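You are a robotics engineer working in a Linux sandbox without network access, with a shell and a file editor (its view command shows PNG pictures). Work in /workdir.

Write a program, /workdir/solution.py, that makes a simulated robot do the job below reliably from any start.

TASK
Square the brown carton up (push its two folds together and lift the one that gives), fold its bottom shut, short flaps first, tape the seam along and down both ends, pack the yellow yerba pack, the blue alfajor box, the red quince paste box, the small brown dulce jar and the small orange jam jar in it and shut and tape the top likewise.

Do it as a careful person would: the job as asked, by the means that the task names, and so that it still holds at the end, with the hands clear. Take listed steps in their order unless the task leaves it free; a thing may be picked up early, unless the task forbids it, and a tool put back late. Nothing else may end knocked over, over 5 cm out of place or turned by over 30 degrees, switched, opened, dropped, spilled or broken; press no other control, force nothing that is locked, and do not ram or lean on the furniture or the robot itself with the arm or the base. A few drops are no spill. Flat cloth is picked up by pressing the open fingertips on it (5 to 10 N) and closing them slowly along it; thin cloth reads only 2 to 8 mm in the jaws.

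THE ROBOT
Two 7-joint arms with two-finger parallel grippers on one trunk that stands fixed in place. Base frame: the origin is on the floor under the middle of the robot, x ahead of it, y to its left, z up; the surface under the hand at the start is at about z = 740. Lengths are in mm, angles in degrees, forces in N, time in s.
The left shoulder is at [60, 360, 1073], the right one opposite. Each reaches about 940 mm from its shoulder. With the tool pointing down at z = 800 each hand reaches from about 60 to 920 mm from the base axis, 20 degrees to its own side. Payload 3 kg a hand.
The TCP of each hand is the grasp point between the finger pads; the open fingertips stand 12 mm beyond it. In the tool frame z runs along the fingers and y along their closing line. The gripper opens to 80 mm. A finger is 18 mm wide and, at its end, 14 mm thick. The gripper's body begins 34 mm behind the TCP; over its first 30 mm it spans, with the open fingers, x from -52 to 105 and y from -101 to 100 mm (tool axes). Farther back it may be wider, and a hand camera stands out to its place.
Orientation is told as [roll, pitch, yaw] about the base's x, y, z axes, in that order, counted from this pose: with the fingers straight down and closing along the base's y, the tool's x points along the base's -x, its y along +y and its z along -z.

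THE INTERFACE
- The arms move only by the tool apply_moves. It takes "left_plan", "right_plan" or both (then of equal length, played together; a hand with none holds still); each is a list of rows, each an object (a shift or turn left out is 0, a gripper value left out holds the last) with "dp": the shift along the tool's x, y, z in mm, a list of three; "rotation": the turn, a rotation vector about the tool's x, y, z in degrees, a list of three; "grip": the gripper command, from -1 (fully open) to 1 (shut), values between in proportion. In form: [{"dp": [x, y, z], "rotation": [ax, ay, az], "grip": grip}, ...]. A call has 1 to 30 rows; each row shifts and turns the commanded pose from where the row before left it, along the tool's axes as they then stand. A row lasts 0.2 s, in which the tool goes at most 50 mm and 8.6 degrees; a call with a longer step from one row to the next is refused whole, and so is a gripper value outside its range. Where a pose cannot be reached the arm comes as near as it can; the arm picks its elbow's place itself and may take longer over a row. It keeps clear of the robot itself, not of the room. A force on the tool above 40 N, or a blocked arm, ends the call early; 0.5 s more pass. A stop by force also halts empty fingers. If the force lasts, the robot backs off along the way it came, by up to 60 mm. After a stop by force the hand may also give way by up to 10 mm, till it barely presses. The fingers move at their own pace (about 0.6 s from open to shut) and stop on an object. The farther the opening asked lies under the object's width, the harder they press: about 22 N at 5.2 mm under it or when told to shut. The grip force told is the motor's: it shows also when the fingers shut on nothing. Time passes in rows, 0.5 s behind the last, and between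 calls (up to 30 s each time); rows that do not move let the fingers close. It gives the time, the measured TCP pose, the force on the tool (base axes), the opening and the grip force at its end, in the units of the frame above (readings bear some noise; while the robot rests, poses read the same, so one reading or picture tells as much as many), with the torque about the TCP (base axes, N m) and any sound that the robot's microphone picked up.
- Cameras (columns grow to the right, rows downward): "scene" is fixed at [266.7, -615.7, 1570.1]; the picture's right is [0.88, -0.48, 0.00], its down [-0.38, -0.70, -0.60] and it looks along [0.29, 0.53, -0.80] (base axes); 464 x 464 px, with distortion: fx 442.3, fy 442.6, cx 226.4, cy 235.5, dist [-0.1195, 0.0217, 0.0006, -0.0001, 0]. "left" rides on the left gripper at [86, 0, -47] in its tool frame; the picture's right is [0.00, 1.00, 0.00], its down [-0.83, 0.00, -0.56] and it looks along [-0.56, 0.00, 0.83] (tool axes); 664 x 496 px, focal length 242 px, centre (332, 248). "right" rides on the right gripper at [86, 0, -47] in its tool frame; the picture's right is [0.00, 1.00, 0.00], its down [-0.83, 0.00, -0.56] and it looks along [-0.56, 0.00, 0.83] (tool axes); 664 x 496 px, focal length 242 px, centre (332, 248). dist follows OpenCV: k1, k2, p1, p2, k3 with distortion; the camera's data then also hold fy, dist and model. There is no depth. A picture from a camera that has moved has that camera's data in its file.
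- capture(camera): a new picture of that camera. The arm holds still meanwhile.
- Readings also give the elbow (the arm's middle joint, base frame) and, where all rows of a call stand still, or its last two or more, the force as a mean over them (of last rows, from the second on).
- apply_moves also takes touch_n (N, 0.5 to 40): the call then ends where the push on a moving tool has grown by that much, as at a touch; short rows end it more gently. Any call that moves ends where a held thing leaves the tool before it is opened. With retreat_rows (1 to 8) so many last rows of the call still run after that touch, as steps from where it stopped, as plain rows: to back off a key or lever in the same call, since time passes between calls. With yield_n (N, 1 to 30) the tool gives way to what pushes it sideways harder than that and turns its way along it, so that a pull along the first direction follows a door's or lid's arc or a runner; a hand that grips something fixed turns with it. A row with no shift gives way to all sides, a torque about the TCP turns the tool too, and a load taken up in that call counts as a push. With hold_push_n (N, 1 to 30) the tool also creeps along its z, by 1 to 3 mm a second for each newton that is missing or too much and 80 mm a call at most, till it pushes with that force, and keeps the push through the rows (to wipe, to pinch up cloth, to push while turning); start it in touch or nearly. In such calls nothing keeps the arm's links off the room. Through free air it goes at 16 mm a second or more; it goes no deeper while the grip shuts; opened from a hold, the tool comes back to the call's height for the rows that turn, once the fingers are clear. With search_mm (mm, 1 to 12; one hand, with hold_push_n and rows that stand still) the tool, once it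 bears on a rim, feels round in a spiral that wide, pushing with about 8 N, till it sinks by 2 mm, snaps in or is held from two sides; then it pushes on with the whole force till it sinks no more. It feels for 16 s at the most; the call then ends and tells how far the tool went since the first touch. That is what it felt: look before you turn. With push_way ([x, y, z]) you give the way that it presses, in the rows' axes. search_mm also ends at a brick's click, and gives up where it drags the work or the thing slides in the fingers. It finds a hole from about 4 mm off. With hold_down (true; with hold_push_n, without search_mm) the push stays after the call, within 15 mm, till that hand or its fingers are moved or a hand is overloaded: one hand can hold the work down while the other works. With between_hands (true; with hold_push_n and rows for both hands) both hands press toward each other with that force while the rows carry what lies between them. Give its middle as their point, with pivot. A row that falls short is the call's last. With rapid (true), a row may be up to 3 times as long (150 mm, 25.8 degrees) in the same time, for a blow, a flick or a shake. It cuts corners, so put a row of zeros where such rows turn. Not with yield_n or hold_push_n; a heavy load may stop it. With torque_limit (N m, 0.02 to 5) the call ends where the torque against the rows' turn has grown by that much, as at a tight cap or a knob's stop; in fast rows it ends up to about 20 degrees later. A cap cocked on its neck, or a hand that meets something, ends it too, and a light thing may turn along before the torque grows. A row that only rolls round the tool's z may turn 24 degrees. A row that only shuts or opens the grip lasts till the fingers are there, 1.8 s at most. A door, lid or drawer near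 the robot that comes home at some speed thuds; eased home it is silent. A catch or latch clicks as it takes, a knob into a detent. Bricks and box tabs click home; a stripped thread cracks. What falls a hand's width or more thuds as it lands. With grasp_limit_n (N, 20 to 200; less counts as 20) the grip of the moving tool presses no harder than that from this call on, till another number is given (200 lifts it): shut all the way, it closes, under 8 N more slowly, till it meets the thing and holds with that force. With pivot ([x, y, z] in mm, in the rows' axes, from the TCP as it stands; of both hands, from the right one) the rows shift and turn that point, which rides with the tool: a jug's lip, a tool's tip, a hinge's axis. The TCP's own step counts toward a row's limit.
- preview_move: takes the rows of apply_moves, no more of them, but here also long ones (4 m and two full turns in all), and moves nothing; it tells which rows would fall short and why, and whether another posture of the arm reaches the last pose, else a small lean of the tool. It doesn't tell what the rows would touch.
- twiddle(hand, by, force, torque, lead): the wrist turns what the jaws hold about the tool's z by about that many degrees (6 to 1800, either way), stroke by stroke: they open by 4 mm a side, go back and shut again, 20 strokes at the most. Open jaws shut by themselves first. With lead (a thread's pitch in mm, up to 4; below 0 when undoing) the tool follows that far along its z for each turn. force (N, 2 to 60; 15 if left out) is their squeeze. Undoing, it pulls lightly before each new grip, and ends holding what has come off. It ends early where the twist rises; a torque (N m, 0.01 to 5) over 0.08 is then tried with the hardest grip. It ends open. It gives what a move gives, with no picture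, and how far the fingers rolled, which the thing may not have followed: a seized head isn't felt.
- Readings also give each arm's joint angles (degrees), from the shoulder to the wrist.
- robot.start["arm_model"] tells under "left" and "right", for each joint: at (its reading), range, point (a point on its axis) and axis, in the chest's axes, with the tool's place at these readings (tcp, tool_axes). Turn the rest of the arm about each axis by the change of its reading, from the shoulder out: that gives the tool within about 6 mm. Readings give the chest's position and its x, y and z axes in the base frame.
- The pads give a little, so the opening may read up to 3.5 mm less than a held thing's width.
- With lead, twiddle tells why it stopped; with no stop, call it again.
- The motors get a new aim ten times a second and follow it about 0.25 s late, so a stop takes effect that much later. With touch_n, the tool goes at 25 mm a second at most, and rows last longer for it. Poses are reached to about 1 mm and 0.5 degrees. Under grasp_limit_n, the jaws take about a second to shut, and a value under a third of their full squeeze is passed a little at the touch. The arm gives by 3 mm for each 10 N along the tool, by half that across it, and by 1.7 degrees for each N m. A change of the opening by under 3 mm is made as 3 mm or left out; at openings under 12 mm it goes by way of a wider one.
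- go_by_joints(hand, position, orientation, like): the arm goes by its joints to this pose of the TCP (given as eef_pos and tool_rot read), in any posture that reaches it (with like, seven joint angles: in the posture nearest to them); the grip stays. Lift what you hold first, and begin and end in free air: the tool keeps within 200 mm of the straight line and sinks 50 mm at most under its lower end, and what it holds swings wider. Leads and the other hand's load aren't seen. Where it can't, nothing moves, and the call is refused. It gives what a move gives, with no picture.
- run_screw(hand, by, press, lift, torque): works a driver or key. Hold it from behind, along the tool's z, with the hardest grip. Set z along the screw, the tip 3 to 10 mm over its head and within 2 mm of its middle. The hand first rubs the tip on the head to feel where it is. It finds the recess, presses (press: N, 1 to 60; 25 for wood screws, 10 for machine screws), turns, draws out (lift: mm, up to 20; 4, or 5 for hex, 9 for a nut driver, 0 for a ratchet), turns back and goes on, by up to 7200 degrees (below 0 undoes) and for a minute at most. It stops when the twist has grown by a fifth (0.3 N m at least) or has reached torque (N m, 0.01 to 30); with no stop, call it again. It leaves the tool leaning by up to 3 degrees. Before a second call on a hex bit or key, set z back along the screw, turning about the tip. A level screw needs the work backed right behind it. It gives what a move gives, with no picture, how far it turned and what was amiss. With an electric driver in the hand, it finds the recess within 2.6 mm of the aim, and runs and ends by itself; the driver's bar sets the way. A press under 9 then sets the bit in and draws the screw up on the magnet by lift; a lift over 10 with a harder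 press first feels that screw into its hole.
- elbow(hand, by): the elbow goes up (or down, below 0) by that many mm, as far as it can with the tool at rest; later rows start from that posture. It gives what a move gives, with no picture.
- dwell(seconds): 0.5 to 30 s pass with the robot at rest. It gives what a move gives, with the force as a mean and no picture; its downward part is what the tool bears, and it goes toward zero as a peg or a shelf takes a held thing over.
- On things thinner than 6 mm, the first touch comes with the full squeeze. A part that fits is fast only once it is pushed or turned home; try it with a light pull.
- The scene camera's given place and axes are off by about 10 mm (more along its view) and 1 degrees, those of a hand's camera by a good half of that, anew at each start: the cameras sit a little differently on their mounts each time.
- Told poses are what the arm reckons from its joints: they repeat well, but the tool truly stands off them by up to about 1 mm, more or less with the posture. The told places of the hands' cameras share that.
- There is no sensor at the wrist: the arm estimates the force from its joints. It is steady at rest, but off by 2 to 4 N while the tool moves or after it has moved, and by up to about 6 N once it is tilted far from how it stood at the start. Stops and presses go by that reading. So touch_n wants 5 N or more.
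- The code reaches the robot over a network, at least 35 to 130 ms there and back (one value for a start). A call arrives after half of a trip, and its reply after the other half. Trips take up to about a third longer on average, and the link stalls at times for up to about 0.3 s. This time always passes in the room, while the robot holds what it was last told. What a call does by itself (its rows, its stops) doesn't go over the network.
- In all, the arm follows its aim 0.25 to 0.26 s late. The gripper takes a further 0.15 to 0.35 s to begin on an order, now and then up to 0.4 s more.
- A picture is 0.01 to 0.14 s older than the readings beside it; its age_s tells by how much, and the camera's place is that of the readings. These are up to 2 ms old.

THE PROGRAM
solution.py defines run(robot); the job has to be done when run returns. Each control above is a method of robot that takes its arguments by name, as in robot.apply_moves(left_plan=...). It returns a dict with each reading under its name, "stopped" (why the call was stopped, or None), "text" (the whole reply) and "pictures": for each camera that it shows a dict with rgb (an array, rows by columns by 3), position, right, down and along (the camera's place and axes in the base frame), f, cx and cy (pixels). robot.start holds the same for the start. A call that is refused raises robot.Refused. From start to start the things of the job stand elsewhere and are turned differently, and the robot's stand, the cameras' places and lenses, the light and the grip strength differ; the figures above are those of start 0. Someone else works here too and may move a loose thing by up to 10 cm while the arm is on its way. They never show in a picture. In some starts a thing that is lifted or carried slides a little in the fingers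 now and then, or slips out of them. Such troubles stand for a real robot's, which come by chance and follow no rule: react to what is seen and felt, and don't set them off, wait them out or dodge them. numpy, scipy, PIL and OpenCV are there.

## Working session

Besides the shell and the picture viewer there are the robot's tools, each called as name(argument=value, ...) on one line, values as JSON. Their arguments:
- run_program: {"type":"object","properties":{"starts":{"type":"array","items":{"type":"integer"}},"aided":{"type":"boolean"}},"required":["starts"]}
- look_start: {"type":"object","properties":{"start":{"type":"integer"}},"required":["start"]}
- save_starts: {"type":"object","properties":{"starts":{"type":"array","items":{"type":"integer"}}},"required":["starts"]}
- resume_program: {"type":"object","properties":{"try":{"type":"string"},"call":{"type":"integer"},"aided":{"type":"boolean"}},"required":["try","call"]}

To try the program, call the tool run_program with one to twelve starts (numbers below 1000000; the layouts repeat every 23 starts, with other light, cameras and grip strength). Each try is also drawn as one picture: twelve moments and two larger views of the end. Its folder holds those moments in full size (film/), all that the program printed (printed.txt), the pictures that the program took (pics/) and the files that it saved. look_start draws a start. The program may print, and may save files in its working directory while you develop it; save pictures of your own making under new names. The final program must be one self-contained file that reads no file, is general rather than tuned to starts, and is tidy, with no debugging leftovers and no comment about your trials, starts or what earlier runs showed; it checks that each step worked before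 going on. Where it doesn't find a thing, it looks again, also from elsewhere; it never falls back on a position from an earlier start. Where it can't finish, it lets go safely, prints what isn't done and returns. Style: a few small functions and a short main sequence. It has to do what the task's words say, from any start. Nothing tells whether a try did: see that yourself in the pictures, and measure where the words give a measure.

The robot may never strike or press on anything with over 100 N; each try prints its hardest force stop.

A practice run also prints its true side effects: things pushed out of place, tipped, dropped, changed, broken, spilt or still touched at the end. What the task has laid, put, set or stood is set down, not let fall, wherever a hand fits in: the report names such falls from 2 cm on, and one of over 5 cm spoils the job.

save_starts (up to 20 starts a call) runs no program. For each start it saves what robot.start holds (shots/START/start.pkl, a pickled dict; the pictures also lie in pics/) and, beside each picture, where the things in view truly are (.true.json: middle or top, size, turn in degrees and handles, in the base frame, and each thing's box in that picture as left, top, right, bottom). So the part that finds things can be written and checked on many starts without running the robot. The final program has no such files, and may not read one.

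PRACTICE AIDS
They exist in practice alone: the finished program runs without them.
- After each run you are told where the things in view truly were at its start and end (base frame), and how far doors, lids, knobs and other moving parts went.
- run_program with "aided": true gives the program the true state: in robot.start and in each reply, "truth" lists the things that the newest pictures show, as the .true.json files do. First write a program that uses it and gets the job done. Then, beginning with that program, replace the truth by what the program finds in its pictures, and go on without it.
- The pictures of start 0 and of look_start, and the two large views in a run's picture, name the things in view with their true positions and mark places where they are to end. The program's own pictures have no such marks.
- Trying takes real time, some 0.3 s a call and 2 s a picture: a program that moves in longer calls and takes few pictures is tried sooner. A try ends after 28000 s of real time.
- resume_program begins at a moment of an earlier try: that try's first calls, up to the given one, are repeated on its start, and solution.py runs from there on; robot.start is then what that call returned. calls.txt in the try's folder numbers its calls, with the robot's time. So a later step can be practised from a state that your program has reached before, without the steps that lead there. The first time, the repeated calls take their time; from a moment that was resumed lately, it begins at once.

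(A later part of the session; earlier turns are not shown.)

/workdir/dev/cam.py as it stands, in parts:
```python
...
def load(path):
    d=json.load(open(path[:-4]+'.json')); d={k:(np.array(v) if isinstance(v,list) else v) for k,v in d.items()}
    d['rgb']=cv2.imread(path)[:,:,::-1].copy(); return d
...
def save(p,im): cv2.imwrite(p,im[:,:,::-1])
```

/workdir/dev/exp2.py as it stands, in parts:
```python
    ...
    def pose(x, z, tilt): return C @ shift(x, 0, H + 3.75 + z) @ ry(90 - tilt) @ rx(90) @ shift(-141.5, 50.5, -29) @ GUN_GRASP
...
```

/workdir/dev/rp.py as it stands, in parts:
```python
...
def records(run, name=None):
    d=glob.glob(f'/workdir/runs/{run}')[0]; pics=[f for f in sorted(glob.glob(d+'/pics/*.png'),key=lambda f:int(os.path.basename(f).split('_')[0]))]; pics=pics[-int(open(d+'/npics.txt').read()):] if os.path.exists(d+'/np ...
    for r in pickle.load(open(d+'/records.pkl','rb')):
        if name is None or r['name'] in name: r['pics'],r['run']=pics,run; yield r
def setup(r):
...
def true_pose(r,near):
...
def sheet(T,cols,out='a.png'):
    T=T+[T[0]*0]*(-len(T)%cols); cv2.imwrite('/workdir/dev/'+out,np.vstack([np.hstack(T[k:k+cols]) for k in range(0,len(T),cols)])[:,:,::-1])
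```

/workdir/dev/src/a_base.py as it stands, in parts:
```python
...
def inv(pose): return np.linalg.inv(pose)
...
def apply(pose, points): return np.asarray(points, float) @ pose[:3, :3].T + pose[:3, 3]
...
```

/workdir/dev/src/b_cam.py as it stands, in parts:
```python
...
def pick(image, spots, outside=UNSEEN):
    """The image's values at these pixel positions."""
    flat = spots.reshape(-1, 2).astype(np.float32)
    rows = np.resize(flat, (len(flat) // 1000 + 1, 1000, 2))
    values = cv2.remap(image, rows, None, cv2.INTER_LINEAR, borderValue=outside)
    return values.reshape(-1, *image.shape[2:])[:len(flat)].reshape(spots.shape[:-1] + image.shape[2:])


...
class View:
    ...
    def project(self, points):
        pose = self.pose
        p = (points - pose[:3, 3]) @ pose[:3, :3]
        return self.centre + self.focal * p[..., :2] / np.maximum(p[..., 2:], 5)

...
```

```bash
cd /workdir/dev; cat src/f_steps.py src/x_dev.py
```

```text
# ---------------------------------------------------------------- the steps

def scatter(xs, ys, yaws):
    return np.random.default_rng(0).uniform(*np.array([xs, ys, yaws]).T, (1200, 3))


def squaring_site(scene):
    """Where the flat carton can be opened and taken up; the place where it lies is preferred."""
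    here = np.array([*scene.carton.pose[:2, 3], heading(scene.carton.pose)])
    places = np.vstack([here, scatter((max(scene.edge + 70, 420), 700), (-330, -50), (-30, 30))])
    costs = 0.03 * norm((places - here) * [1, 1, 3]) + 8 * (np.arange(len(places)) > 0) + 0.1 * np.maximum(510 - places[:, 0], 0)
    tube = shift(0, -slid(90))
    room = np.vstack([swept([shift(0, -slid(a))], skin(tube_parts(a)[:1])) for a in (2, 135)])
    return scene.choose_site(places, costs, [squaring_strokes(0), standing_up_strokes(tube, 80, tube @ rz(90))[:4]], room,
                             skin(tube_parts(2)[:1]))


def make_room(scene):
    for _ in range(3):
        site = squaring_site(scene)
        if apart(site, scene.carton.pose) < 8:
            return
        strokes = drag_strokes(scene.carton.pose, site)
        scene.reach(strokes, 80)
        scene.rig.follow(strokes)
        scene.expect(site)


def square(scene):
    rig, carton = scene.rig, scene.carton
    scene.expect()
    if carton.shape[0] < 10:
        make_room(scene)
    if carton.shape[0] < 68:
        start = carton.shape[0] * (carton.shape[0] > 10)
        strokes = at(carton.pose, squaring_strokes(start))
        scene.reach(strokes, 80)
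        rig.grip(['left'], 50)
        rig.follow(strokes[:4])
        rig.move(strokes[4][1], strokes[4][0], touch_n=8)
        rig.follow(strokes[5:])
        scene.expect(carton.pose @ shift(0, slid(start) - slid(90)), shape=(80,))
    require(68 <= carton.shape[0] < 110, 'the carton has not stayed square')


def turn_over(scene, strokes, opening):
    rig = scene.rig
    scene.reach(strokes, opening)
    rig.follow(strokes[:2])
    free = rig.force['left'] - rig.force['right']
    rig.follow(strokes[2:3])
    require(norm(rig.force['left'] - rig.force['right'] - free) > 6, 'the hands do not hold the carton')
    rig.follow(strokes[3:])


def stand_up(scene):
    carton = scene.carton
    places = scatter((max(scene.edge + 100, 450), 650), (-260, -80), (70, 100))
    costs = 0.03 * norm((places - [530, -170, 85]) * [1, 1, 3]) + 0.3 * np.maximum(scene.edge + 135 - places[:, 0], 0)
    tasks = [standing_up_strokes(rz(-90), 90, np.eye(4))[4:], bottom_ends_strokes()]
    site = scene.choose_site(places, costs, tasks, np.array([[0, 0, z, 150] for z in (30, 130)]))
    turn_over(scene, standing_up_strokes(carton.pose, carton.shape[0], site), 70)
    scene.expect(site, standing(BOTTOM_UP), (0, 0, 0, 0))


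def fold_bottom_ends(scene):
    strokes = at(scene.carton.pose, bottom_ends_strokes())
    scene.reach(strokes, 80)
    scene.rig.follow(strokes)
    scene.expect(shape=(0, 0, 86, 86))
    require(min(scene.carton.shape[2:]) > 60, 'a short bottom flap has not stayed down')


def working_site(scene, slide=None):
    """A place, with the seam pointing away from the robot, for taping, turning and packing the carton."""
    places = scatter((max(scene.edge + 102, 460), max(scene.edge + 140, 600)), (-250, -40), (5, 28))
    costs = 0.02 * norm((places - [520, -160, 18]) * [1, 1, 3]) + 0.15 * np.maximum(scene.edge + 145 - places[:, 0], 0)
    tasks = [taping_strokes(BOTTOM_UP), taping_strokes(UPRIGHT), flipping_strokes(np.eye(4), np.eye(4)), spreading_strokes(),
             top_ends_strokes() + top_sides_strokes()[2:5:2], top_sides_strokes()[:2], holding_strokes(BOTTOM_UP, 60),
             *(packing_strokes(name, PACKING[name][1][0]) for name in GOODS)]
    room = np.vstack([swept([pose @ inv(GUN_GRASP) for pose in joined(tasks[1])['right']], GUN_BALLS), skin(standing(UPRIGHT)(-70, -70, 0, 0))])
    return scene.choose_site(places, costs, tasks, room, slide)


def slide_round(scene):
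    rig, carton = scene.rig, scene.carton
    site = working_site(scene, skin(carton.model(*carton.shape)[:1]))
    strokes = max((sliding_strokes(carton.pose, site, camera) for camera in (0, 180)),
                  key=lambda strokes: best_chain('left', joined(strokes)['left'], scene.blocks(carton))[0])
    scene.reach(strokes, 45)
    rig.follow(strokes[:1])
    rig.grip(['left'], 0, 20)
    rig.follow(strokes[1:2])
    rig.grip(['left'], 30)
    rig.follow(strokes[2:])
    scene.expect(site)
    require(apart(carton.pose, site) < 30, 'the carton has not followed the hand')


def fold_bottom_sides(scene):
    strokes = at(scene.carton.pose, bottom_sides_strokes())
    scene.reach(strokes, 50)
    scene.rig.follow(strokes)
    scene.expect(shape=(53, 53, 88, 88))
    require(min(scene.carton.shape[:2]) > 35, 'a long bottom flap has not stayed folded')


def hover(scene, thing, hand, choose, opening):
    """Brings a hand over a thing and makes sure that it is still there. Returns the chosen poses: over it, at it, ..."""
    for _ in range(5):
        (poses, *details), seen = choose(), thing.pose
        scene.approach([(40, {hand: poses})], opening, *scene.others(scene.things['leaflet'], scene.carton))
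        scene.find(thing, [scene.look(hand)], [hand])
        if norm(thing.pose[:3, 3] - seen[:3, 3]) < 12 and apart(scene.rig.pose[hand], poses[0]) < 10:
            return [thing.pose @ inv(seen) @ pose for pose in poses], *details
    raise Trouble(f'the {thing.name} is not where it was seen')


def pick_up(scene, thing, hand, poses, width, body, limit):
    """Follows the poses, and shuts the fingers on the thing at the last but one."""
    rig, grasp = scene.rig, poses[-2]
    rig.move({hand: poses[:-1]}, 18)
    rig.grip([hand], 0, limit)
    require(abs(rig.opening[hand] - width) < 6, f'the fingers have missed the {thing.name}')
    scene.held[hand], thing.on_table = (thing, grasp), False
    rig.load[hand] = [swept([inv(grasp) @ thing.pose], body)]
    rig.move({hand: poses[-1:]}, 20)


def release(scene, hand):
    rig = scene.rig
    rig.grip([hand], rig.opening[hand] + (10 if hand == 'left' else 35))
    scene.held.pop(hand)
    rig.load[hand] = ()


def put_back(scene, hand):
    """Sets the held thing down where it was taken from."""
    rig, (thing, grasp) = scene.rig, scene.held[hand]
    rig.travel(hand, [raised(grasp, 120), grasp], scene.blocks())
    rig.move({hand: [raised(grasp, 15)]}, 20)
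    rig.move({hand: [raised(grasp, -8)]}, 4, touch_n=6)
    release(scene, hand)
    thing.on_table = True
    rig.nudge([hand], (0, 0, 110))


def fetch_gun(scene):
    def choose():
        return [[gun.pose @ shift(-45, -17, 160) @ DOWN, *(raised(gun.pose @ GUN_GRASP, h) for h in (60, 0, 130))]]
    gun = scene.gun
    pick_up(scene, gun, 'right', *hover(scene, gun, 'right', choose, 55), 21, GUN_BALLS, 200)


def tape_shares(views, pose, height):
    """How much tape is seen on the seam and on the near and the far end."""
    patches = [box(range(-110, 111, 10), (-10, 10), [height + 4])]
    patches += [box([x], (-10, 0, 10), range(height - 26, height - 5, 4)) for x in (-124, 124)]
    return np.max([[pick(view.likeness('tape'), view.project(apply(pose, patch))).mean() for patch in patches] for view in views], 0)


def tape(scene, height):
    rig, carton = scene.rig, scene.carton
    fetch_gun(scene)
    strokes, first, second = (at(carton.pose, s) for s in (taping_strokes(height), holding_strokes(height, -80), holding_strokes(height, 60)))
    scene.reach(first, 80)
    rig.follow(first[:2])
    scene.approach(strokes, None, carton)
    require(any('rip' in rig.follow(at(carton.pose, taping_strokes(height, press)[:3])) for press in (0, 4, 8)), 'the tape does not stick')
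    rig.follow(strokes[3:5] + first[2:] + at(carton.pose, [(25, {'left': [shift(-60, 190, height + 110) @ DOWN]})]) + strokes[5:6])
    scene.approach(second, 80, carton)
    rig.follow(second[:2] + strokes[6:] + second[2:])
    put_back(scene, 'right')
    views = scene.expect(shape=(90, 90, 90, 90))
    require(min(carton.shape[:2]) > 78, 'the tape does not hold the flaps shut')
    require(min(tape_shares(views, carton.pose, height)) > 0.55, 'the tape does not reach down both ends')


def flip(scene):
    carton = scene.carton
    site = working_site(scene)
    turn_over(scene, flipping_strokes(carton.pose, site), 50)
    views = scene.expect(site, standing(UPRIGHT), (0, 0, 0, 0))
    if tape_shares(views, carton.pose, BOTTOM_UP)[0] > 0.7:
        carton.model, carton.shape = standing(BOTTOM_UP), (90, 90, 90, 90)
        raise Trouble('the carton is still bottom up')


def spread(scene):
    strokes = at(scene.carton.pose, spreading_strokes())
    scene.reach(strokes, 50)
    scene.rig.follow(strokes)
    scene.expect(shape=(-32, -32, 0, 0))
    require(max(scene.carton.shape[:2]) < -20, 'a long top flap has not stayed out of the way')


def choose_grasp(scene, thing):
    """The best way to take a good so that it can be packed: the hand's poses, and the hold for the carton."""
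    _, length, width, height = GOODS[thing.name]
    hand = np.vstack([HAND_BALLS[HAND_BALLS[:, 2] < -20], [(0, side * (width / 2 + 15), z, 10) for side in (-1, 1) for z in (3, -15)]])
    found = []
    for rank, hold in enumerate(PACKING[thing.name][1]):
        inside = best_chain('left', joined(at(scene.carton.pose, packing_strokes(thing.name, hold)))['left'], [])[0]
        for yaw in range(0, 360, 180 if length > width else 20):
            for lean in (0, 6, -6, 12, -12):
                grasp = thing.pose @ place(0, 0, TRAY_FLOOR + height - GRIP_DEPTH - abs(lean) / 4, yaw) @ rx(lean) @ ry(hold[1]) @ DOWN
                poses = [grasp @ shift(0, 0, -75), grasp, shift(-20, 10, 110) @ grasp]
                room = 10 + 2 * least_gap(swept(poses[:2], hand), scene.blocks(thing, scene.things['tray']))
                found.append((min(inside, room, 20), abs(lean) / 2 + 1.5 * rank, poses, hold))
    best = (-999,)
    for hope, cost, poses, hold in sorted(found, key=lambda f: f[1] - f[0]):
        if hope - cost > best[0]:
            best = max(best, (min(hope, best_chain('left', poses, [])[0]) - cost, poses, hold), key=lambda f: f[0])
    return best[1:]


def seen_inside(views, pose, name):
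    """How well the best patch in the carton shows the top of this good."""
    colour, _, width, height = GOODS[name]
    patches = box(range(-100, 101, 5), range(-60, 61, 5), [3.5 + height])[:, None] + drum(0, 0, width / 2 - 8, [0])
    return max(pick(view.likeness(colour), view.project(apply(pose, patches))).mean(1).max() for view in views)


def pack(scene, name):
    rig, carton, thing = scene.rig, scene.carton, scene.things[name]
    _, length, width, height = GOODS[name]
    poses, hold = hover(scene, thing, 'left', lambda: choose_grasp(scene, thing), width + 18)
    body = np.array([(side * (length - width) / 2, 0, TRAY_FLOOR + height / 2, 40) for side in (-1, 0, 1)])
    pick_up(scene, thing, 'left', poses, width - 2, body, 20)
    strokes = at(carton.pose, packing_strokes(name, hold))
    scene.approach(strokes, None, carton)
    rig.follow(strokes[:1])
    rig.move(strokes[1][1], 3, touch_n=6)
    require(rig.opening['left'] > width - 10, f'the {name} has left the fingers')
    release(scene, 'left')
    rig.move({'left': [rig.aim['left'] @ shift(0, 0, -25)]}, 15)
    rig.follow(strokes[2:3])
    if PACKING[name][2]:
        rig.grip(['left'], 0)
        rig.follow(at(carton.pose, shoving_strokes(name, hold[2])))
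        for share in (0.5, 1, 0.5):
            rig.grip(['left'], share * PACKING[name][3])
    rig.follow(strokes[3:])
    rig.grip(['left'], 80)
    views = [scene.look(hand) for hand in HANDS]
    scene.find(carton, views)
    require(seen_inside(views[:1], carton.pose, name) > 0.55, f'the {name} is not in the carton')


def fold_top(scene):
    rig, carton = scene.rig, scene.carton
    scene.expect()
    ends, sides = at(carton.pose, top_ends_strokes()), at(carton.pose, top_sides_strokes())
    scene.reach(ends + sides[2:5:2], 80)
    rig.follow(ends)
    scene.approach(sides[:2] + sides[3:4], 50, carton)
    rig.follow(sides[:4])
    rig.grip(['left'], 50)
    rig.follow(sides[4:])
    scene.expect(shape=(50, 50, 60, 60))
    require(min(carton.shape[:2]) > 25, 'a long top flap has not stayed folded')


STEPS = [('look round', Scene.survey), ('square the carton', square), ('stand it bottom up', stand_up),
         ('fold the short bottom flaps', fold_bottom_ends), ('slide it round', slide_round),
         ('fold the long bottom flaps', fold_bottom_sides), ('tape the bottom', tape, BOTTOM_UP), ('turn it upright', flip),
         ('open the top', spread), *((f'pack the {name}', pack, name) for name in GOODS), ('shut the top', fold_top),
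         ('tape the top', tape, UPRIGHT)]


def let_go(scene):
    """Puts back what the hands still hold, and takes them up from the work."""
    rig = scene.rig
    rig.rest(1)
    for hand in HANDS:
        if hand in scene.held and rig.opening[hand] < 10:
            release(scene, hand)
        if hand not in scene.held:
            rig.grip([hand], max(rig.opening[hand], 30))
            rig.move({hand: [rig.pose[hand] @ shift(0, 0, -20)]}, 10)
    for hand in HANDS:
        rig.nudge([hand], (0, 0, np.clip(TABLE + 300 - rig.pose[hand][2, 3], 0, 200)), step=15)
    for hand in list(scene.held):
        put_back(scene, hand)


def succeeds(scene, name, step, *details):
    """Tries a step up to four times, with a new look at the carton after each failure."""
    for attempt in range(4):
        try:
            if attempt and scene.carton.on_table:
                scene.expect()
            step(scene, *details)
            return True
        except Trouble as trouble:
            print(f'Trying to {name}: {trouble}.')
        try:
            let_go(scene)
        except Trouble as trouble:
            print(f'Letting go: {trouble}.')
    return False


def run(robot):
    scene = Scene(Rig(robot))
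    for k, step in enumerate(STEPS):
        if not succeeds(scene, *step):
            print('Not done:', ', '.join(name for name, *_ in STEPS[k:]))
            return
    print('The carton is packed and taped.')


import json, pickle, base64, time, traceback
np.set_printoptions(suppress=True, precision=1, linewidth=200)
TRUE = {'carton': 'brown carton', 'leaflet': 'carton leaflet', 'tape gun': 'red tape gun', 'tray': 'green parts tray', 'yerba pack': 'yellow yerba pack', 'alfajor box': 'blue alfajor box',
        'quince box': 'red quince paste box', 'dulce jar': 'small brown dulce jar', 'jam jar': 'small orange jam jar'}
LOG = open('log.txt', 'w')
def log(*a): print(*a, file=LOG, flush=True)
class Spy:
    def __init__(self, robot, n):
        self.r, self.start, self.Refused, self.n, self.T, self.seen, self.pics = robot, robot.start, robot.Refused, n, {}, {}, {}
        self.note(robot.start); self.fmax = 0
    def note(self, rep):
        self.last = rep; self.grip = rep.get('right_grip_force', getattr(self, 'grip', 0))
        for t in rep.get('truth', []): self.T[t['name']] = t; self.seen[t['name']] = self.n
    def __getattr__(self, name):
        def call(**k):
            self.n += 1; rep = getattr(self.r, name)(**k); self.note(rep)
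            if name == 'capture': self.pics[self.n] = dict(self.T)
            else:
                f = [np.round(rep[h + '_wrist_force']).astype(int).tolist() for h in HANDS]; self.fmax = max(self.fmax, *norm(np.array(f)))
                heard = [l for l in rep['text'].splitlines() if l.startswith('heard')]
                log(' ', self.n, name[:5], ''.join(h[0] for h in HANDS if h + '_plan' in k) or k.get('hand', ''), *[str(x).replace(' ', '') for x in f], rep['left_opening'], rep['right_opening'], (rep['stopped'] or '')[:150], *heard)
            return rep
        return call
def flaps(T):
    return ' '.join(n.split()[3][0].upper() + n.split()[2][0] + f"{t['now']:.0f}" for n, t in sorted(T.items(), key=lambda i: i[0].split()[::-1]) if n.startswith('brown carton') and n.endswith('flap') and 'now' in t) + \
        ''.join(f" w{t['now']:.0f}" for n, t in T.items() if n == 'brown carton left wall' and 'now' in t)
_spot, _find = Scene.spot, Scene.find
def spot(self, thing, views, anywhere):
    RECORDS.append(dict(dump(self, 0), name=thing.name, anywhere=anywhere, truth=dict(self.rig.robot.T), seen=dict(self.rig.robot.seen), views=[v.tag for v in views]))
    r = _spot(self, thing, views, anywhere); self.qs.append(round(float(r[2]), 2)); return r
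RECORDS, _look = [], Scene.look
def look(self, hand):
    v = _look(self, hand); v.tag = (len(self.rig.robot.pics), hand, cv2.imencode('.png', v.robot)[1].tobytes()); return v
Scene.look = look
def find(self, thing, views=None, hands=HANDS):
    self.qs = []; spy = self.rig.robot
    try: return _find(self, thing, views, hands)
    finally:
        t = spy.T.get(TRUE[thing.name]); err = ''
        if t and thing.pose is not None:
            d = apply(inv(thing.pose), t['centre'])[:2]; a = wrap(t['yaw'] - heading(thing.pose), 180)
            if thing.name == 'carton':
                if thing.model is tube_parts: a = wrap(a + 90, 180)
                else:
                    w = [apply(inv(thing.pose), spy.T[n]['centre'])[:2] for n in ('brown carton', 'brown carton back wall', 'brown carton left wall', 'brown carton right wall') if spy.n - spy.seen.get(n, -9) < 2]
                    d = np.mean([p - np.sign(p) * ([0, 81.75] if abs(p[1]) > abs(p[0]) else [121.75, 0]) for p in w], 0) if w else d
            err = f"err {d} {0 if 'jar' in thing.name else a:.1f}" + (f" age{spy.n - spy.seen[t['name']]}" if spy.n - spy.seen[t['name']] > 1 else '')
        log('F', spy.n, thing.name, None if thing.pose is None else np.round([*thing.pose[:2, 3], heading(thing.pose)]), np.round(thing.shape) if len(thing.shape) else '', self.qs, err, flaps(spy.T) if thing.name == 'carton' else '')
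Scene.spot, Scene.find = spot, find
_cs = Scene.choose_site
def cs(self, *a):
    s = _cs(self, *a); log('SITE', np.round([*s[:2, 3], heading(s)])); return s
Scene.choose_site = cs
_move = Rig.move
def _loud_move(self, plan, *a, **k):
    try: return _move(self, plan, *a, **k)
    except Trouble: log('TROUBLE', [l[:260] for l in self.reply['text'].splitlines() if 'short' in l or 'stop' in l][:2], self.q['left'].round(), self.q['right'].round(), [np.round(self.gaps(h, self.q[h][None], [])).ravel().tolist() for h in HANDS]); raise
Rig.move = _loud_move
def dump(scene, k):
    return dict(k=k, n=scene.rig.robot.n, edge=scene.edge, cams={h: (c.mount, c.gain) for h, c in scene.cameras.items()}, things={n: (t.pose if t.on_table or n == 'carton' else None, t.shape) for n, t in scene.things.items()},
                last={n: t.pose for n, t in scene.things.items()}, height=None if scene.carton.model is tube_parts else scene.carton.model(0, 0, 0, 0)[0][:, 2].max(), aim=scene.rig.aim)
def restore(scene, S):
    scene.edge, scene.top = S['edge'], TABLE; scene.rig.aim = S['aim']
    for h, c in scene.cameras.items(): c.mount, c.gain = S['cams'][h]
    for n, t in scene.things.items(): t.pose, t.shape = S['things'][n]; t.on_table = t.pose is not None
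    if S['height']: scene.carton.model = standing(int(S['height']))
def logged(f):
    def g(*a):
        r = f(*a); log('V', f.__name__, np.round(np.array(r, float), 2).tolist()); return r
    return g
tape_shares, seen_inside = logged(tape_shares), logged(seen_inside)
def in_hand(rig):
    if not IN_HAND: return
    spy = rig.robot; spy.capture(camera='right'); t = spy.T['red tape gun']; G = inv(rig.pose['right'] @ inv(GUN_GRASP))
    log('G', spy.n, apply(G, t['centre']) - [0, 0, 29], apply(G, t['handles'][0]) - [-93, -17, 29], 'grip', spy.grip)
_follow = Rig.follow
def follow(self, strokes):
    heard = _follow(self, strokes)
    if len(self.load['right']) and any('right' in plan for _, plan in strokes): in_hand(self)
    return heard
Rig.follow = follow
_reach = Scene.reach
def reach(self, *a):
    self.qs = []; _reach(self, *a); log('R', self.qs)
Scene.reach = reach
RESUME, LAST, IN_HAND = None, 99, True
def run(robot):
    S = RESUME and pickle.loads(base64.b64decode(RESUME))
    spy = Spy(robot, S['n'] if S else 0); scene = Scene(Rig(spy)); t0 = time.time()
    if S: restore(scene, S)
    def loud(step):
        def f(*a):
            try: step(*a)
            except Trouble as e: log('RETRY', spy.n, e); raise
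        return f
    try:
        for k, (name, step, *details) in enumerate(STEPS):
            if S and k < S['k']: continue
            if k > LAST: break
            pickle.dump(dump(scene, k), open(f'state{k}.pkl', 'wb')); log('STEP', k, name, spy.n); spy.fmax = 0
            require(succeeds(scene, name, loud(step), *details), 'gave up')
            log('DONE', k, f'fmax {spy.fmax:.0f}')
        print('all done', spy.n, round(time.time() - t0))
    except Exception as e:
        log('FAILED', '' if isinstance(e, Trouble) else traceback.format_exc()[-900:]); print('failed at', name, spy.n, repr(e)[:200])
        for c in ('left', 'right', 'scene'): spy.capture(camera=c)
    open('npics.txt', 'w').write(str(len(spy.pics)))
    pickle.dump(RECORDS, open('records.pkl', 'wb'))
```

```bash
cd /workdir/runs; ls -d 06* 07*; grep '^X' 071*/log.txt; cat 071*/printed.txt | head -40; cd ../dev; cat tape0.py | head -60
```

```text
060_start2
061_start2
062_start2
063_start2
064_start2
065_start2
066_start2
067_start2
068_start0
068_start1
068_start3
068_start9
069_start0
070_start0
071_start0
X grip 21.9
X (150, -44, 0) defl [-0.1 -0. ] open 22.0 tq [-0.23, -0.21, -0.05] F [-2. -2.] 
X (118, -6, 0) defl [ 6.5 -0.2] open 23.0 tq [0.17, -0.91, -0.28] F [ 3. -2.]  rip, rip
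X (104, 9.5, 0) defl [0.1 1.1] open 22.0 tq [-0.02, 0.01, -0.22] F [-2.  2.]  rip
X (40, 9.5, 0) defl [-0.4  1. ] open 22.0 tq [-0.07, 0.12, -0.23] F [-0.  6.]  rip
X (-100, 9.5, 30) defl [0.5 0.3] open 22.0 tq [-0.03, -0.11, -0.12] F [-2.  2.]  rip, rip, rip, rip
X (-112, 9.5, 55) defl [-0.2 -0.1] open 22.0 tq [-0.2, -0.18, -0.18] F [-2. -1.] 
X (-140, 5, 65) defl [ 0.  -0.5] open 22.0 tq [-0.29, 0.16, -0.25] F [-2. -3.] 
X (-138, -8, 65) defl [-0.4 -0.3] open 22.0 tq [-0.32, 0.14, -0.29] F [-4. -2.] 
X (-114, -42, 65) defl [-3.8 -3.9] open 25.0 tq [-0.23, 0.61, -0.27] F [-8. -4.]  rip
X (-118, -42, 55) defl [0.3 0.9] open 25.0 tq [-0.1, 0.04, -0.31] F [-4. -3.] 
X (-120, -42, 48) defl [-0.2 -0.5] open 25.0 tq [0.0, 0.05, 0.01] F [-2. -4.] 
X (-122, -42, 39) defl [0.1 0.3] open 25.0 tq [-0.14, -0.12, -0.09] F [-2. -2.] 
X (-175, 30, 39) defl [-0.6 -0.1] open 24.8 tq [-0.03, -0.08, -0.25] F [-3. -4.]  snap
c1 = np.array([528, -190.5, 0.]); e = turn(Z, 32) @ np.array([1, 0, 0.]); n = np.cross(Z, e)
def loc(F): return np.round([F @ e, F @ n, F[2]], 0)
def heard(rep): return [l for l in rep['text'].splitlines() if l.startswith('heard')] or ''
def go(g, a, z, tilt=0, step=5, nn=0):
    rep = g.move(right=gp(c1 + e * a + Z * z + n * nn, tilt, -e), step=step)
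    print(round(a), round(z), tilt, loc(g.force('right')), loc(g.force('left')), flaps(rep).replace('Bl=90 Br=90', '')[:42], slip(g, rep)[12:], heard(rep))
    return rep
def view(g, a, nn, z, ta, tz):
    joints_to(g, 'left', *look_pose(c1 + e * a + n * nn + Z * z, c1 + e * ta + Z * tz, Z)); return g.r.capture(camera='left')
```

```bash
cd /workdir/runs; grep -n -i 'snap\|rip' 067*/log.txt 068*/log.txt | cut -c1-200; ls 071*/ 071*/pics 071*/film; python3 - <<'E'
import json,glob
f=glob.glob('/workdir/shots/0/*.true.json')+glob.glob('/workdir/shots/0/pics/*.true.json')
for t in json.load(open(f[0])):
    if 'gun' in t['name']: print(t)
E
```

```text
067_start2/log.txt:245:  238 apply r [-2,-1,14] [4,1,-4] 79.2 22.2  heard: rip, rip
067_start2/log.txt:246:  239 apply r [0,0,14] [2,0,0] 79.2 22.2  heard: rip
067_start2/log.txt:247:  240 apply r [0,1,13] [1,0,4] 79.9 21.8  heard: rip, rip
067_start2/log.txt:250:  243 apply r [0,-1,1] [1,-1,2] 79.9 22.2  heard: rip, rip, rip, rip
067_start2/log.txt:251:  244 apply r [1,1,2] [1,-1,-3] 79.9 21.8  heard: rip
067_start2/log.txt:259:  252 apply r [2,3,13] [-7,-2,-2] 79.9 22.2  heard: rip
067_start2/log.txt:260:  253 apply r [2,3,13] [-6,-3,-2] 79.9 22.2  heard: rip, rip
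067_start2/log.txt:261:  254 apply r [2,3,13] [-6,-4,-3] 79.9 22.2  heard: snap
067_start2/log.txt:287:DONE 6 fmax 16 ('heard: ripheard: rip, ripheard: snap', array([1. , 1. , 0.4], dtype=float32))
067_start2/log.txt:603:  589 apply r [0,0,18] [6,2,-3] 79.2 22.2  heard: rip
067_start2/log.txt:604:  590 apply r [0,0,19] [4,2,-6] 79.2 22.2  heard: snap, rip, rip
067_start2/log.txt:605:  591 apply r [0,-1,18] [6,2,-3] 79.2 22.2  heard: rip
067_start2/log.txt:609:  595 apply r [0,1,2] [1,1,2] 79.9 23.3  heard: rip, rip, rip, rip, rip
067_start2/log.txt:610:  596 apply r [0,1,2] [2,0,1] 79.9 22.2  heard: rip
067_start2/log.txt:618:  604 apply r [-3,3,16] [-7,-4,-3] 79.9 22.6  heard: rip
067_start2/log.txt:619:  605 apply r [-4,3,16] [-6,-3,-2] 79.9 22.9  heard: rip, snap, rip
067_start2/log.txt:620:  606 apply r [-3,3,16] [-10,-6,0] 79.9 22.9  heard: snap
067_start2/log.txt:642:DONE 15 fmax 19 ('heard: ripheard: rip, snap, ripheard: snap', array([1. , 0.9, 1. ], dtype=float32))
068_start3/log.txt:267:  260 apply r [-2,-1,15] [5,5,-3] 79.1 22.0  heard: rip
068_start3/log.txt:268:  261 apply r [-2,-1,15] [4,3,-5] 79.1 22.0  heard: rip
068_start3/log.txt:269:  262 apply r [0,-1,14] [1,4,-1] 79.1 22.0  heard: rip
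068_start3/log.txt:270:  263 apply r [0,-1,14] [0,3,4] 79.8 22.0  heard: rip, rip
068_start3/log.txt:273:  266 apply r [1,2,0] [0,2,3] 80.1 22.4  heard: rip, rip, rip, rip
068_start3/log.txt:274:  267 apply r [1,2,0] [0,3,1] 80.1 22.0  heard: rip
068_start3/log.txt:282:  275 apply r [1,4,13] [-7,-1,-2] 79.8 22.0  heard: rip
068_start3/log.txt:283:  276 apply r [1,4,13] [-7,0,-4] 79.8 22.0  heard: rip
068_start3/log.txt:284:  277 apply r [1,3,13] [-7,-1,-1] 79.8 22.0  heard: snap
068_start3/log.txt:308:DONE 6 fmax 16 ('heard: ripheard: ripheard: snap', array([1. , 1. , 0.4], dtype=float32))
068_start9/log.txt:252:  245 apply r [0,0,16] [3,3,-6] 78.7 22.1  heard: rip
068_start9/log.txt:253:  246 apply r [0,0,16] [0,2,-4] 78.7 22.1  heard: rip
068_start9/log.txt:255:  248 apply r [0,0,16] [1,0,0] 79.8 22.1  heard: rip, rip
068_start9/log.txt:258:  251 apply r [0,1,2] [0,1,0] 80.1 22.4  heard: rip, rip, rip, rip
068_start9/log.txt:259:  252 apply r [0,1,2] [0,3,-2] 80.1 21.8  heard: rip
068_start9/log.txt:272:  265 go_by right [2,-1,0] [0,1,-3] 80.1 22.1  heard: snap
071_start0/:
calls.txt
film
film.png
log.txt
npics.txt
pics
printed.txt
records.pkl
solution.py

071_start0/film:
00_349s.png
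01_368s.png
02_368s.png
03_390s.png
04_390s.png
05_411s.png
06_411s.png
07_432s.png
08_432s.png
09_457s.png
10_457s.png
11_465s.png

071_start0/pics:
275_right.json
275_right.png
281_right.json
281_right.png
350_left.json
350_left.png
351_right.json
351_right.pngTraceback (most recent call last):
  File "<stdin>", line 4, in <module>
TypeError: string indices must be integers, not 'str'
```

```bash
cd /workdir; python3 - <<'E'
import json,glob
f=glob.glob('/workdir/shots/0/pics/*scene.true.json')+glob.glob('/workdir/shots/0/*scene.true.json')
d=json.load(open(f[0]))
print(d.keys())
for k,v in d.items():
    if isinstance(v,list):
        for t in v:
            if 'gun' in str(t) or 'tape' in str(t): print(t)
E
ls runs/071*/film; python3 -c "
from PIL import Image
print(Image.open('/workdir/runs/071_start0/film/08_432s.png').size)"
```

```text
dict_keys(['time_s', 'things'])
00_349s.png
01_368s.png
02_368s.png
03_390s.png
04_390s.png
05_411s.png
06_411s.png
07_432s.png
08_432s.png
09_457s.png
10_457s.png
11_465s.png
(640, 400)
```

View /workdir/runs/071_start0/pics/275_right.png

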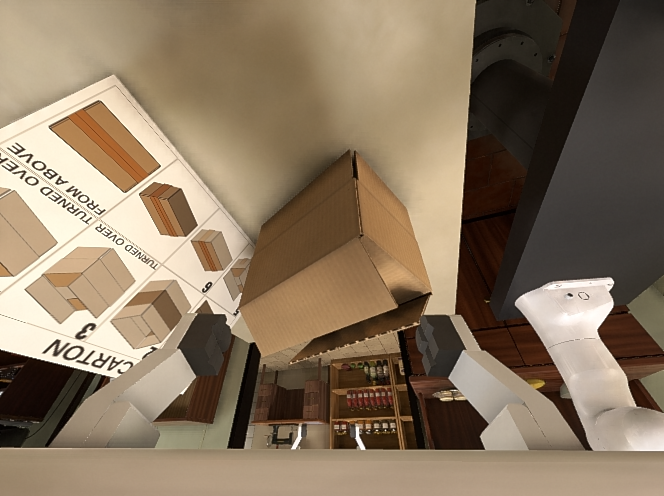

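```bash
cd /workdir; python3 - <<'E'
import json,glob
for f in sorted(glob.glob('/workdir/shots/0/pics/*.true.json')):
    d=json.load(open(f))
    for t in d['things']:
        if 'gun' in str(t) or 'tape' in str(t): print(f,t)
E
grep -n 'tape gun' runs/067*/log.txt | head; ls runs/067*/pics | grep png | tr '\n' ' '
```

```text
47:F 55 tape gun [ 579. -631.    2.]  [np.float64(0.83)] err [-0.3 -3.8] -1.7 age22 
225:F 218 tape gun [ 579. -635.    0.]  [np.float64(0.49), np.float64(0.5)] err [ 0.2 -0.1] -0.3 
583:F 569 tape gun [ 575. -635.    1.]  [np.float64(0.53), np.float64(0.55)] err [ 3.2 -0.3] -1.0 
000_left.png 000_right.png 000_scene.png 007_left.png 008_right.png 020_left.png 021_right.png 032_left.png 033_right.png 044_left.png 045_right.png 056_left.png 057_right.png 064_left.png 065_right.png 079_left.png 080_right.png 102_left.png 103_right.png 135_left.png 136_right.png 177_left.png 178_right.png 206_left.png 207_right.png 224_left.png 225_right.png 247_left.png 248_right.png 253_right.png 319_left.png 320_right.png 358_left.png 359_right.png 368_left.png 369_right.png 388_left.png 389_right.png 397_left.png 424_left.png 425_right.png 437_left.png 464_left.png 465_right.png 475_left.png 505_left.png 506_right.png 517_left.png 538_left.png 539_right.png 549_left.png 568_left.png 569_right.png 578_left.png 579_right.png 615_left.png 616_right.png 622_right.png 682_left.png 683_right.png 
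```

```bash
cd /workdir; python3 - <<'E'
from PIL import Image
a=Image.open('runs/067_start2/pics/253_right.png').convert('RGB')
a=a.resize((1328,992),Image.LANCZOS); a.save('dev/a.png')
E
ls shots/0 shots/0/pics; grep -rh -A12 '"red tape gun"' shots/0 --include=*.json | head -40
```

```text
shots/0:
pics
start.pkl

shots/0/pics:
000_left.json
000_left.png
000_left.true.json
000_right.json
000_right.png
000_right.true.json
000_scene.json
000_scene.png
000_scene.true.json
```

View /workdir/dev/a.png

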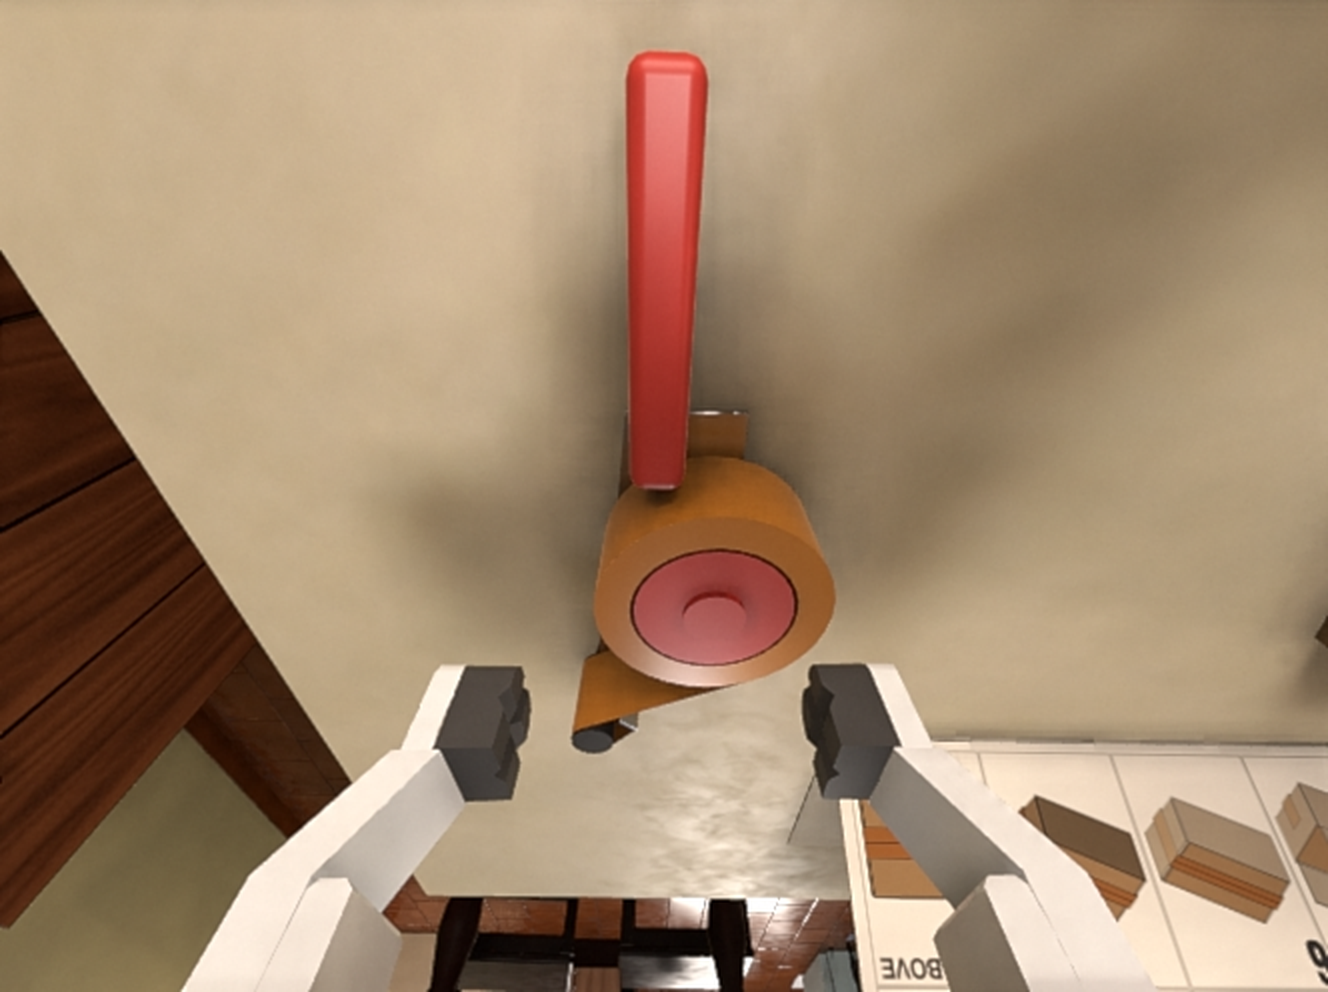

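```bash
cd /workdir/dev; cat rp.py; cat q6.py; grep -n '^F\|^V' ../runs/071*/log.txt ../runs/070*/log.txt ../runs/069*/log.txt | cut -c1-170; grep -n 'carton\|^V' ../runs/068*/log.txt | grep -B1 -A1 '90. 90\|89\.' | cut -c1-190 | head -20
```

```text
import sys,json,glob,time,pickle,numpy as np,cv2,os
SRC='/workdir/dev/src/'
for f in ('a_base','b_cam','c_things','d_scene','e_plans','f_steps'): exec(compile(open(SRC+f+'.py').read(),f,'exec'))
np.set_printoptions(suppress=True,precision=1,linewidth=200)
from cam import load
TRUE = {'carton': 'brown carton', 'leaflet': 'carton leaflet', 'tape gun': 'red tape gun', 'tray': 'green parts tray', 'yerba pack': 'yellow yerba pack', 'alfajor box': 'blue alfajor box',
        'quince box': 'red quince paste box', 'dulce jar': 'small brown dulce jar', 'jam jar': 'small orange jam jar'}
def records(run, name=None):
    d=glob.glob(f'/workdir/runs/{run}')[0]; pics=[f for f in sorted(glob.glob(d+'/pics/*.png'),key=lambda f:int(os.path.basename(f).split('_')[0]))]; pics=pics[-int(open(d+'/npics.txt').read()):] if os.path.exists(d+'/npics.txt') else pics[3:]
    for r in pickle.load(open(d+'/records.pkl','rb')):
        if name is None or r['name'] in name: r['pics'],r['run']=pics,run; yield r
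def setup(r):
    sc=Scene(None); sc.edge=r['edge']
    for h,c in sc.cameras.items(): c.mount,c.gain=r['cams'][h]
    for n,t in sc.things.items(): t.pose,t.shape=r['things'][n]; t.on_table=t.pose is not None; t.pose=r.get('last',{}).get(n,t.pose)
    if r['height']: sc.carton.model=standing(int(r['height']))
    V=[]
    for k,h,m in r['views']:
        f=r['pics'][k-1]; assert h in f,(f,h); v=View(sc.cameras[h],load(f)); v.robot=v.hidden=cv2.imdecode(np.frombuffer(m,np.uint8),0); v.file=f; V.append(v)
    return sc,V
def true_pose(r,near):
    T,n=r['truth'],r['n']; fresh=lambda k:k in T and n-r['seen'][k]<=2
    if r['name']=='carton' and r['height']:
        W={k:np.array(T[x]['centre'][:2]) for k,x in (('f','brown carton'),('b','brown carton back wall'),('l','brown carton left wall'),('r','brown carton right wall')) if fresh(x)}
        L={k:apply(inv(near),[*p,0])[:2] for k,p in W.items()}; N={k:np.sign(p)*([0,81.75] if k in 'fb' else [121.75,0]) for k,p in L.items()}
        if len(W)<3: return None
        x=least_squares(lambda x:np.concatenate([apply(place(x[0],x[1],0,x[2]),[*N[k],0])[:2]-L[k] for k in W]),[0,0,0.]).x
        return near@place(x[0],x[1],0,x[2])
    t=T.get(TRUE[r['name']])
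    if t is None: return None
    yaw=heading(near) if 'jar' in r['name'] else heading(near)+wrap(t['yaw']+90*(r['name']=='carton')-heading(near),180)
    return place(*t['centre'][:2],TABLE,yaw)
def error(r,pose):
    P=true_pose(r,pose)
    return None if P is None else np.array([*(inv(pose)@P)[:2,3],heading(inv(pose)@P)])
def overlay(v,colour,parts,zoom=2,size=520):
    im=cv2.resize(v.rgb,None,fx=zoom,fy=zoom,interpolation=cv2.INTER_CUBIC); i,j,share,n,e=outline(v,v.likeness(colour),parts,4); C=np.vstack(parts); uv=v.project(C[i]+(C[j]-C[i])*share); d=e-dot(uv,n)
    for p,dd in zip(uv,d): cv2.circle(im,(zoom*(p+.5)).astype(int).tolist(),1,(255,0,0) if np.isnan(dd) else (0,255,0) if abs(dd)<1 else (255,255,0) if dd>0 else (0,255,255),-1)
    a=v.project(C); c=(zoom*(a.min(0)+a.max(0))/2).astype(int); im=np.pad(im,((size,size),(size,size),(0,0))); c=np.clip(c,0,[zoom*664,zoom*496])
    return im[c[1]+size//2:c[1]+size//2+size,c[0]+size//2:c[0]+size//2+size]
def sheet(T,cols,out='a.png'):
    T=T+[T[0]*0]*(-len(T)%cols); cv2.imwrite('/workdir/dev/'+out,np.vstack([np.hstack(T[k:k+cols]) for k in range(0,len(T),cols)])[:,:,::-1])
from rp import *
T=[]; run=sys.argv[1]; ns=list(map(int,sys.argv[2:]))
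for r in records(run,['carton']):
    if r['n'] in ns and not r['anywhere']:
        sc,V=setup(r); P=true_pose(r,sc.carton.pose)
        for v in V:
            c=v.project(apply(P,[0,0,r['height']-50])).astype(int); im=np.pad(v.rgb,((130,130),(130,130),(0,0)))[c[1]:c[1]+260,c[0]:c[0]+260]; T.append(cv2.resize(im,None,fx=1.5,fy=1.5,interpolation=cv2.INTER_CUBIC))
sheet(T[::2]+T[1::2],len(T)//2)
../runs/071_start0/log.txt:6:F 242 tape gun [ 508. -537.  -12.]  [0.94] err [-1.  -0.7] -0.8 
../runs/071_start0/log.txt:84:F 307 carton [ 543. -147.   24.] [87. 87. 82. 84.] [0.83] err [-1.5 -1.2] -0.2 Bb90 Bf90 Bl90 Br90 Tb1 Tf-1 Tl0 Tr-0 w89
../runs/070_start0/log.txt:7:F 242 tape gun [ 508. -536.  -12.]  [0.94] err [-0.9 -0.9] -0.7 
../runs/070_start0/log.txt:75:F 312 carton [ 542. -145.   24.] [88. 90. 83. 83.] [0.8] err [-1.2  0.3] 0.1 Bb90 Bf90 Bl90 Br90 Tb1 Tf1 Tl0 Tr-0 w89
../runs/070_start0/log.txt:76:V tape_shares [0.6899999976158142, 0.3799999952316284, 0.0]
../runs/070_start0/log.txt:91:F 327 carton [ 542. -146.   24.] [88. 89. 82. 83.] [0.76] err [-1.   0.7] 0.0 Bb90 Bf90 Bl90 Br90 Tb1 Tf1 Tl0 Tr-0 w89
../runs/070_start0/log.txt:97:F 333 tape gun [ 510. -537.  -14.]  [0.95] err [-1.4 -1.3] -0.0 
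../runs/070_start0/log.txt:162:F 400 carton [ 543. -145.   24.] [87. 87. 83. 83.] [0.82] err [-1.5 -0. ] -0.1 Bb90 Bf90 Bl90 Br90 Tb1 Tf0 Tl0 Tr-0 w89
../runs/070_start0/log.txt:163:V tape_shares [1.0, 0.3799999952316284, 0.38999998569488525]
../runs/070_start0/log.txt:178:F 415 carton [ 543. -145.   24.] [87. 87. 82. 83.] [0.79] err [-1.4 -0. ] -0.1 Bb90 Bf90 Bl90 Br90 Tb1 Tf0 Tl0 Tr-0 w89
../runs/070_start0/log.txt:184:F 421 tape gun [ 511. -539.  -16.]  [0.94] err [-2.  -0.6] -0.6 
../runs/070_start0/log.txt:254:F 493 carton [ 543. -145.   24.] [87. 87. 82. 83.] [0.8] err [-1.6 -0.5] -0.1 Bb90 Bf90 Bl90 Br90 Tb2 Tf-0 Tl0 Tr-0 w89
../runs/070_start0/log.txt:255:V tape_shares [1.0, 0.3799999952316284, 0.4000000059604645]
../runs/070_start0/log.txt:270:F 508 carton [ 543. -145.   24.] [87. 87. 83. 83.] [0.81] err [-1.5 -0.6] -0.1 Bb90 Bf90 Bl90 Br90 Tb2 Tf-0 Tl0 Tr-0 w89
../runs/070_start0/log.txt:276:F 514 tape gun [ 514. -541.  -19.]  [0.96] err [-1.5 -0.9] -0.3 
../runs/070_start0/log.txt:346:F 586 carton [ 543. -145.   24.] [87. 87. 82. 84.] [0.8] err [-1.4 -0.5] -0.1 Bb90 Bf90 Bl90 Br90 Tb2 Tf-0 Tl0 Tr-0 w89
../runs/070_start0/log.txt:347:V tape_shares [1.0, 0.36000001430511475, 0.4099999964237213]
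../runs/070_start0/log.txt:356:FAILED 
../runs/068_start0/log.txt:135:F 136 carton [ 483. -202.  -16.] [79.] [0.7] err [-0.6 -0.8] 0.3 age2 Bb0 Bf0 Bl0 Br-0 Tb0 Tf0 Tl0 Tr-0 w78
../runs/068_start0/log.txt:174:F 173 carton [ 531. -192.   89.] [-1. -1.  1. -7.] [0.62] err [-3.8  1. ] -0.3 Bb0 Bf0 Bl0 Br-0 Tb-0 Tf0 Tl0 Tr-0 w90
../runs/068_start0/log.txt:200:F 198 carton [ 531. -190.   90.] [-0. -1. 97. 95.] [0.75] err [-0.6  1.1] -0.8 Bb0 Bf0 Bl86 Br86 Tb-0 Tf0 Tl0 Tr-0 w89
--
../runs/068_start0/log.txt:241:F 236 carton [ 541. -145.   26.] [45. 44. 87. 88.] [0.71] err [ 4.2 -0. ] -1.7 Bb44 Bf44 Bl88 Br88 Tb1 Tf1 Tl0 Tr-0 w89
../runs/068_start0/log.txt:307:F 301 carton [ 541. -143.   26.] [54. 53. 89. 90.] [0.71] err [ 3.3 -1.3] -1.6 Bb53 Bf53 Bl88 Br88 Tb1 Tf-0 Tl0 Tr-0 w89
../runs/068_start0/log.txt:313:    require(min(carton.shape[:2]) > 78, 'the tape does not hold the flaps shut')
--
../runs/068_start3/log.txt:219:F 215 carton [ 531. -245.   22.] [ -1.  -3. 100. 136.] [0.67] err [ 0.3 -0.3] -0.3 Bb0 Bf-0 Bl85 Br86 Tb1 Tf0 Tl0 Tr-0 w88
../runs/068_start3/log.txt:241:F 236 carton [ 527. -247.   22.] [46. 45. 88. 89.] [0.78] err [0.9 0.8] -0.3 Bb45 Bf44 Bl87 Br87 Tb0 Tf2 Tl0 Tr-0 w89
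../runs/068_start3/log.txt:307:F 301 carton [ 529. -246.   23.] [88. 89. 86. 85.] [0.81] err [0.7 0.4] -0.5 Bb90 Bf90 Bl90 Br90 Tb1 Tf1 Tl0 Tr-0 w89
../runs/068_start3/log.txt:345:F 337 carton [ 531. -245.   22.] [ 0. -1. -1. -2.] [0.87] err [-1.  -0.1] 0.3 Bb90 Bf90 Bl90 Br90 Tb1 Tf0 Tl0 Tr-0 w89
--
../runs/068_start9/log.txt:224:F 219 carton [ 463. -102.   28.] [47. 46. 88. 88.] [0.68] err [1.2 1.4] 0.2 Bb45 Bf45 Bl88 Br88 Tb1 Tf1 Tl0 Tr-0 w89
../runs/068_start9/log.txt:293:F 287 carton [ 463. -102.   28.] [88. 89. 72. 86.] [0.65] err [1.  1.4] 0.4 Bb90 Bf90 Bl90 Br90 Tb2 Tf1 Tl0 Tr-0 w89
../runs/068_start9/log.txt:331:F 323 carton [ 463. -100.   27.] [-0.  1. -1. -3.] [0.79] err [-1.1  1.3] 0.7 Bb90 Bf90 Bl90 Br90 Tb1 Tf0 Tl-0 Tr0 w89
```

```bash
cd /workdir/dev; cat > q7.py <<'E'
from rp import *
# rectified strips (near wall | top | far wall) for each view
def strip(v,P,H):
    s=np.arange(-124-70,124+70,1.); y=np.arange(-60,61,1.)
    S,Y=np.meshgrid(s,y); X=np.clip(S,-123.7,123.7); Z=H+3.5-np.maximum(np.abs(S)-123.7,0)
    return (pick(v.smooth,v.project(apply(P,np.stack([X,Y,Z],-1))),0)*255).astype(np.uint8)
T=[]
for run,ns in (('071_start0',[307]),('070_start0',[312,400]),('068_start3',[301]),('068_start9',[287]),('067_start2',None)):
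    R=[r for r in records(run,['carton']) if not r['anywhere'] and (ns and r['n'] in ns or not ns and min(r['things']['carton'][1])>=90)]
    for r in R:
        sc,V=setup(r); P=true_pose(r,sc.carton.pose)
        if P is None: P=sc.carton.pose
        print(run,r['n'],r['height'],[apply(inv(P),v.pose[:3,3]).round() for v in V])
        T+=[cv2.resize(strip(v,P,int(r['height'])),None,fx=1.5,fy=1.1) for v in V]
sheet(T,2)
E
python3 q7.py
```

```text
071_start0 307 181.0 [array([219., 243., 340.]), array([-224., -229.,  350.])]
070_start0 312 181.0 [array([219., 239., 340.]), array([-226., -231.,  351.])]
070_start0 400 181.0 [array([221., 239., 340.]), array([-225., -232.,  351.])]
068_start3 301 181.0 [array([221., 246., 356.]), array([-222., -237.,  344.])]
068_start9 287 181.0 [array([235., 219., 333.]), array([-240., -222.,  340.])]Traceback (most recent call last):
  File "/workdir/dev/q7.py", line 9, in <module>
    R=[r for r in records(run,['carton']) if not r['anywhere'] and (ns and r['n'] in ns or not ns and min(r['things']['carton'][1])>=90)]
                  ~~~~~~~^^^^^^^^^^^^^^^^
  File "/workdir/dev/rp.py", line 10, in records
    for r in pickle.load(open(d+'/records.pkl','rb')):
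                         ~~~~^^^^^^^^^^^^^^^^^^^^^^^
FileNotFoundError: [Errno 2] No such file or directory: '/workdir/runs/067_start2/records.pkl'
```

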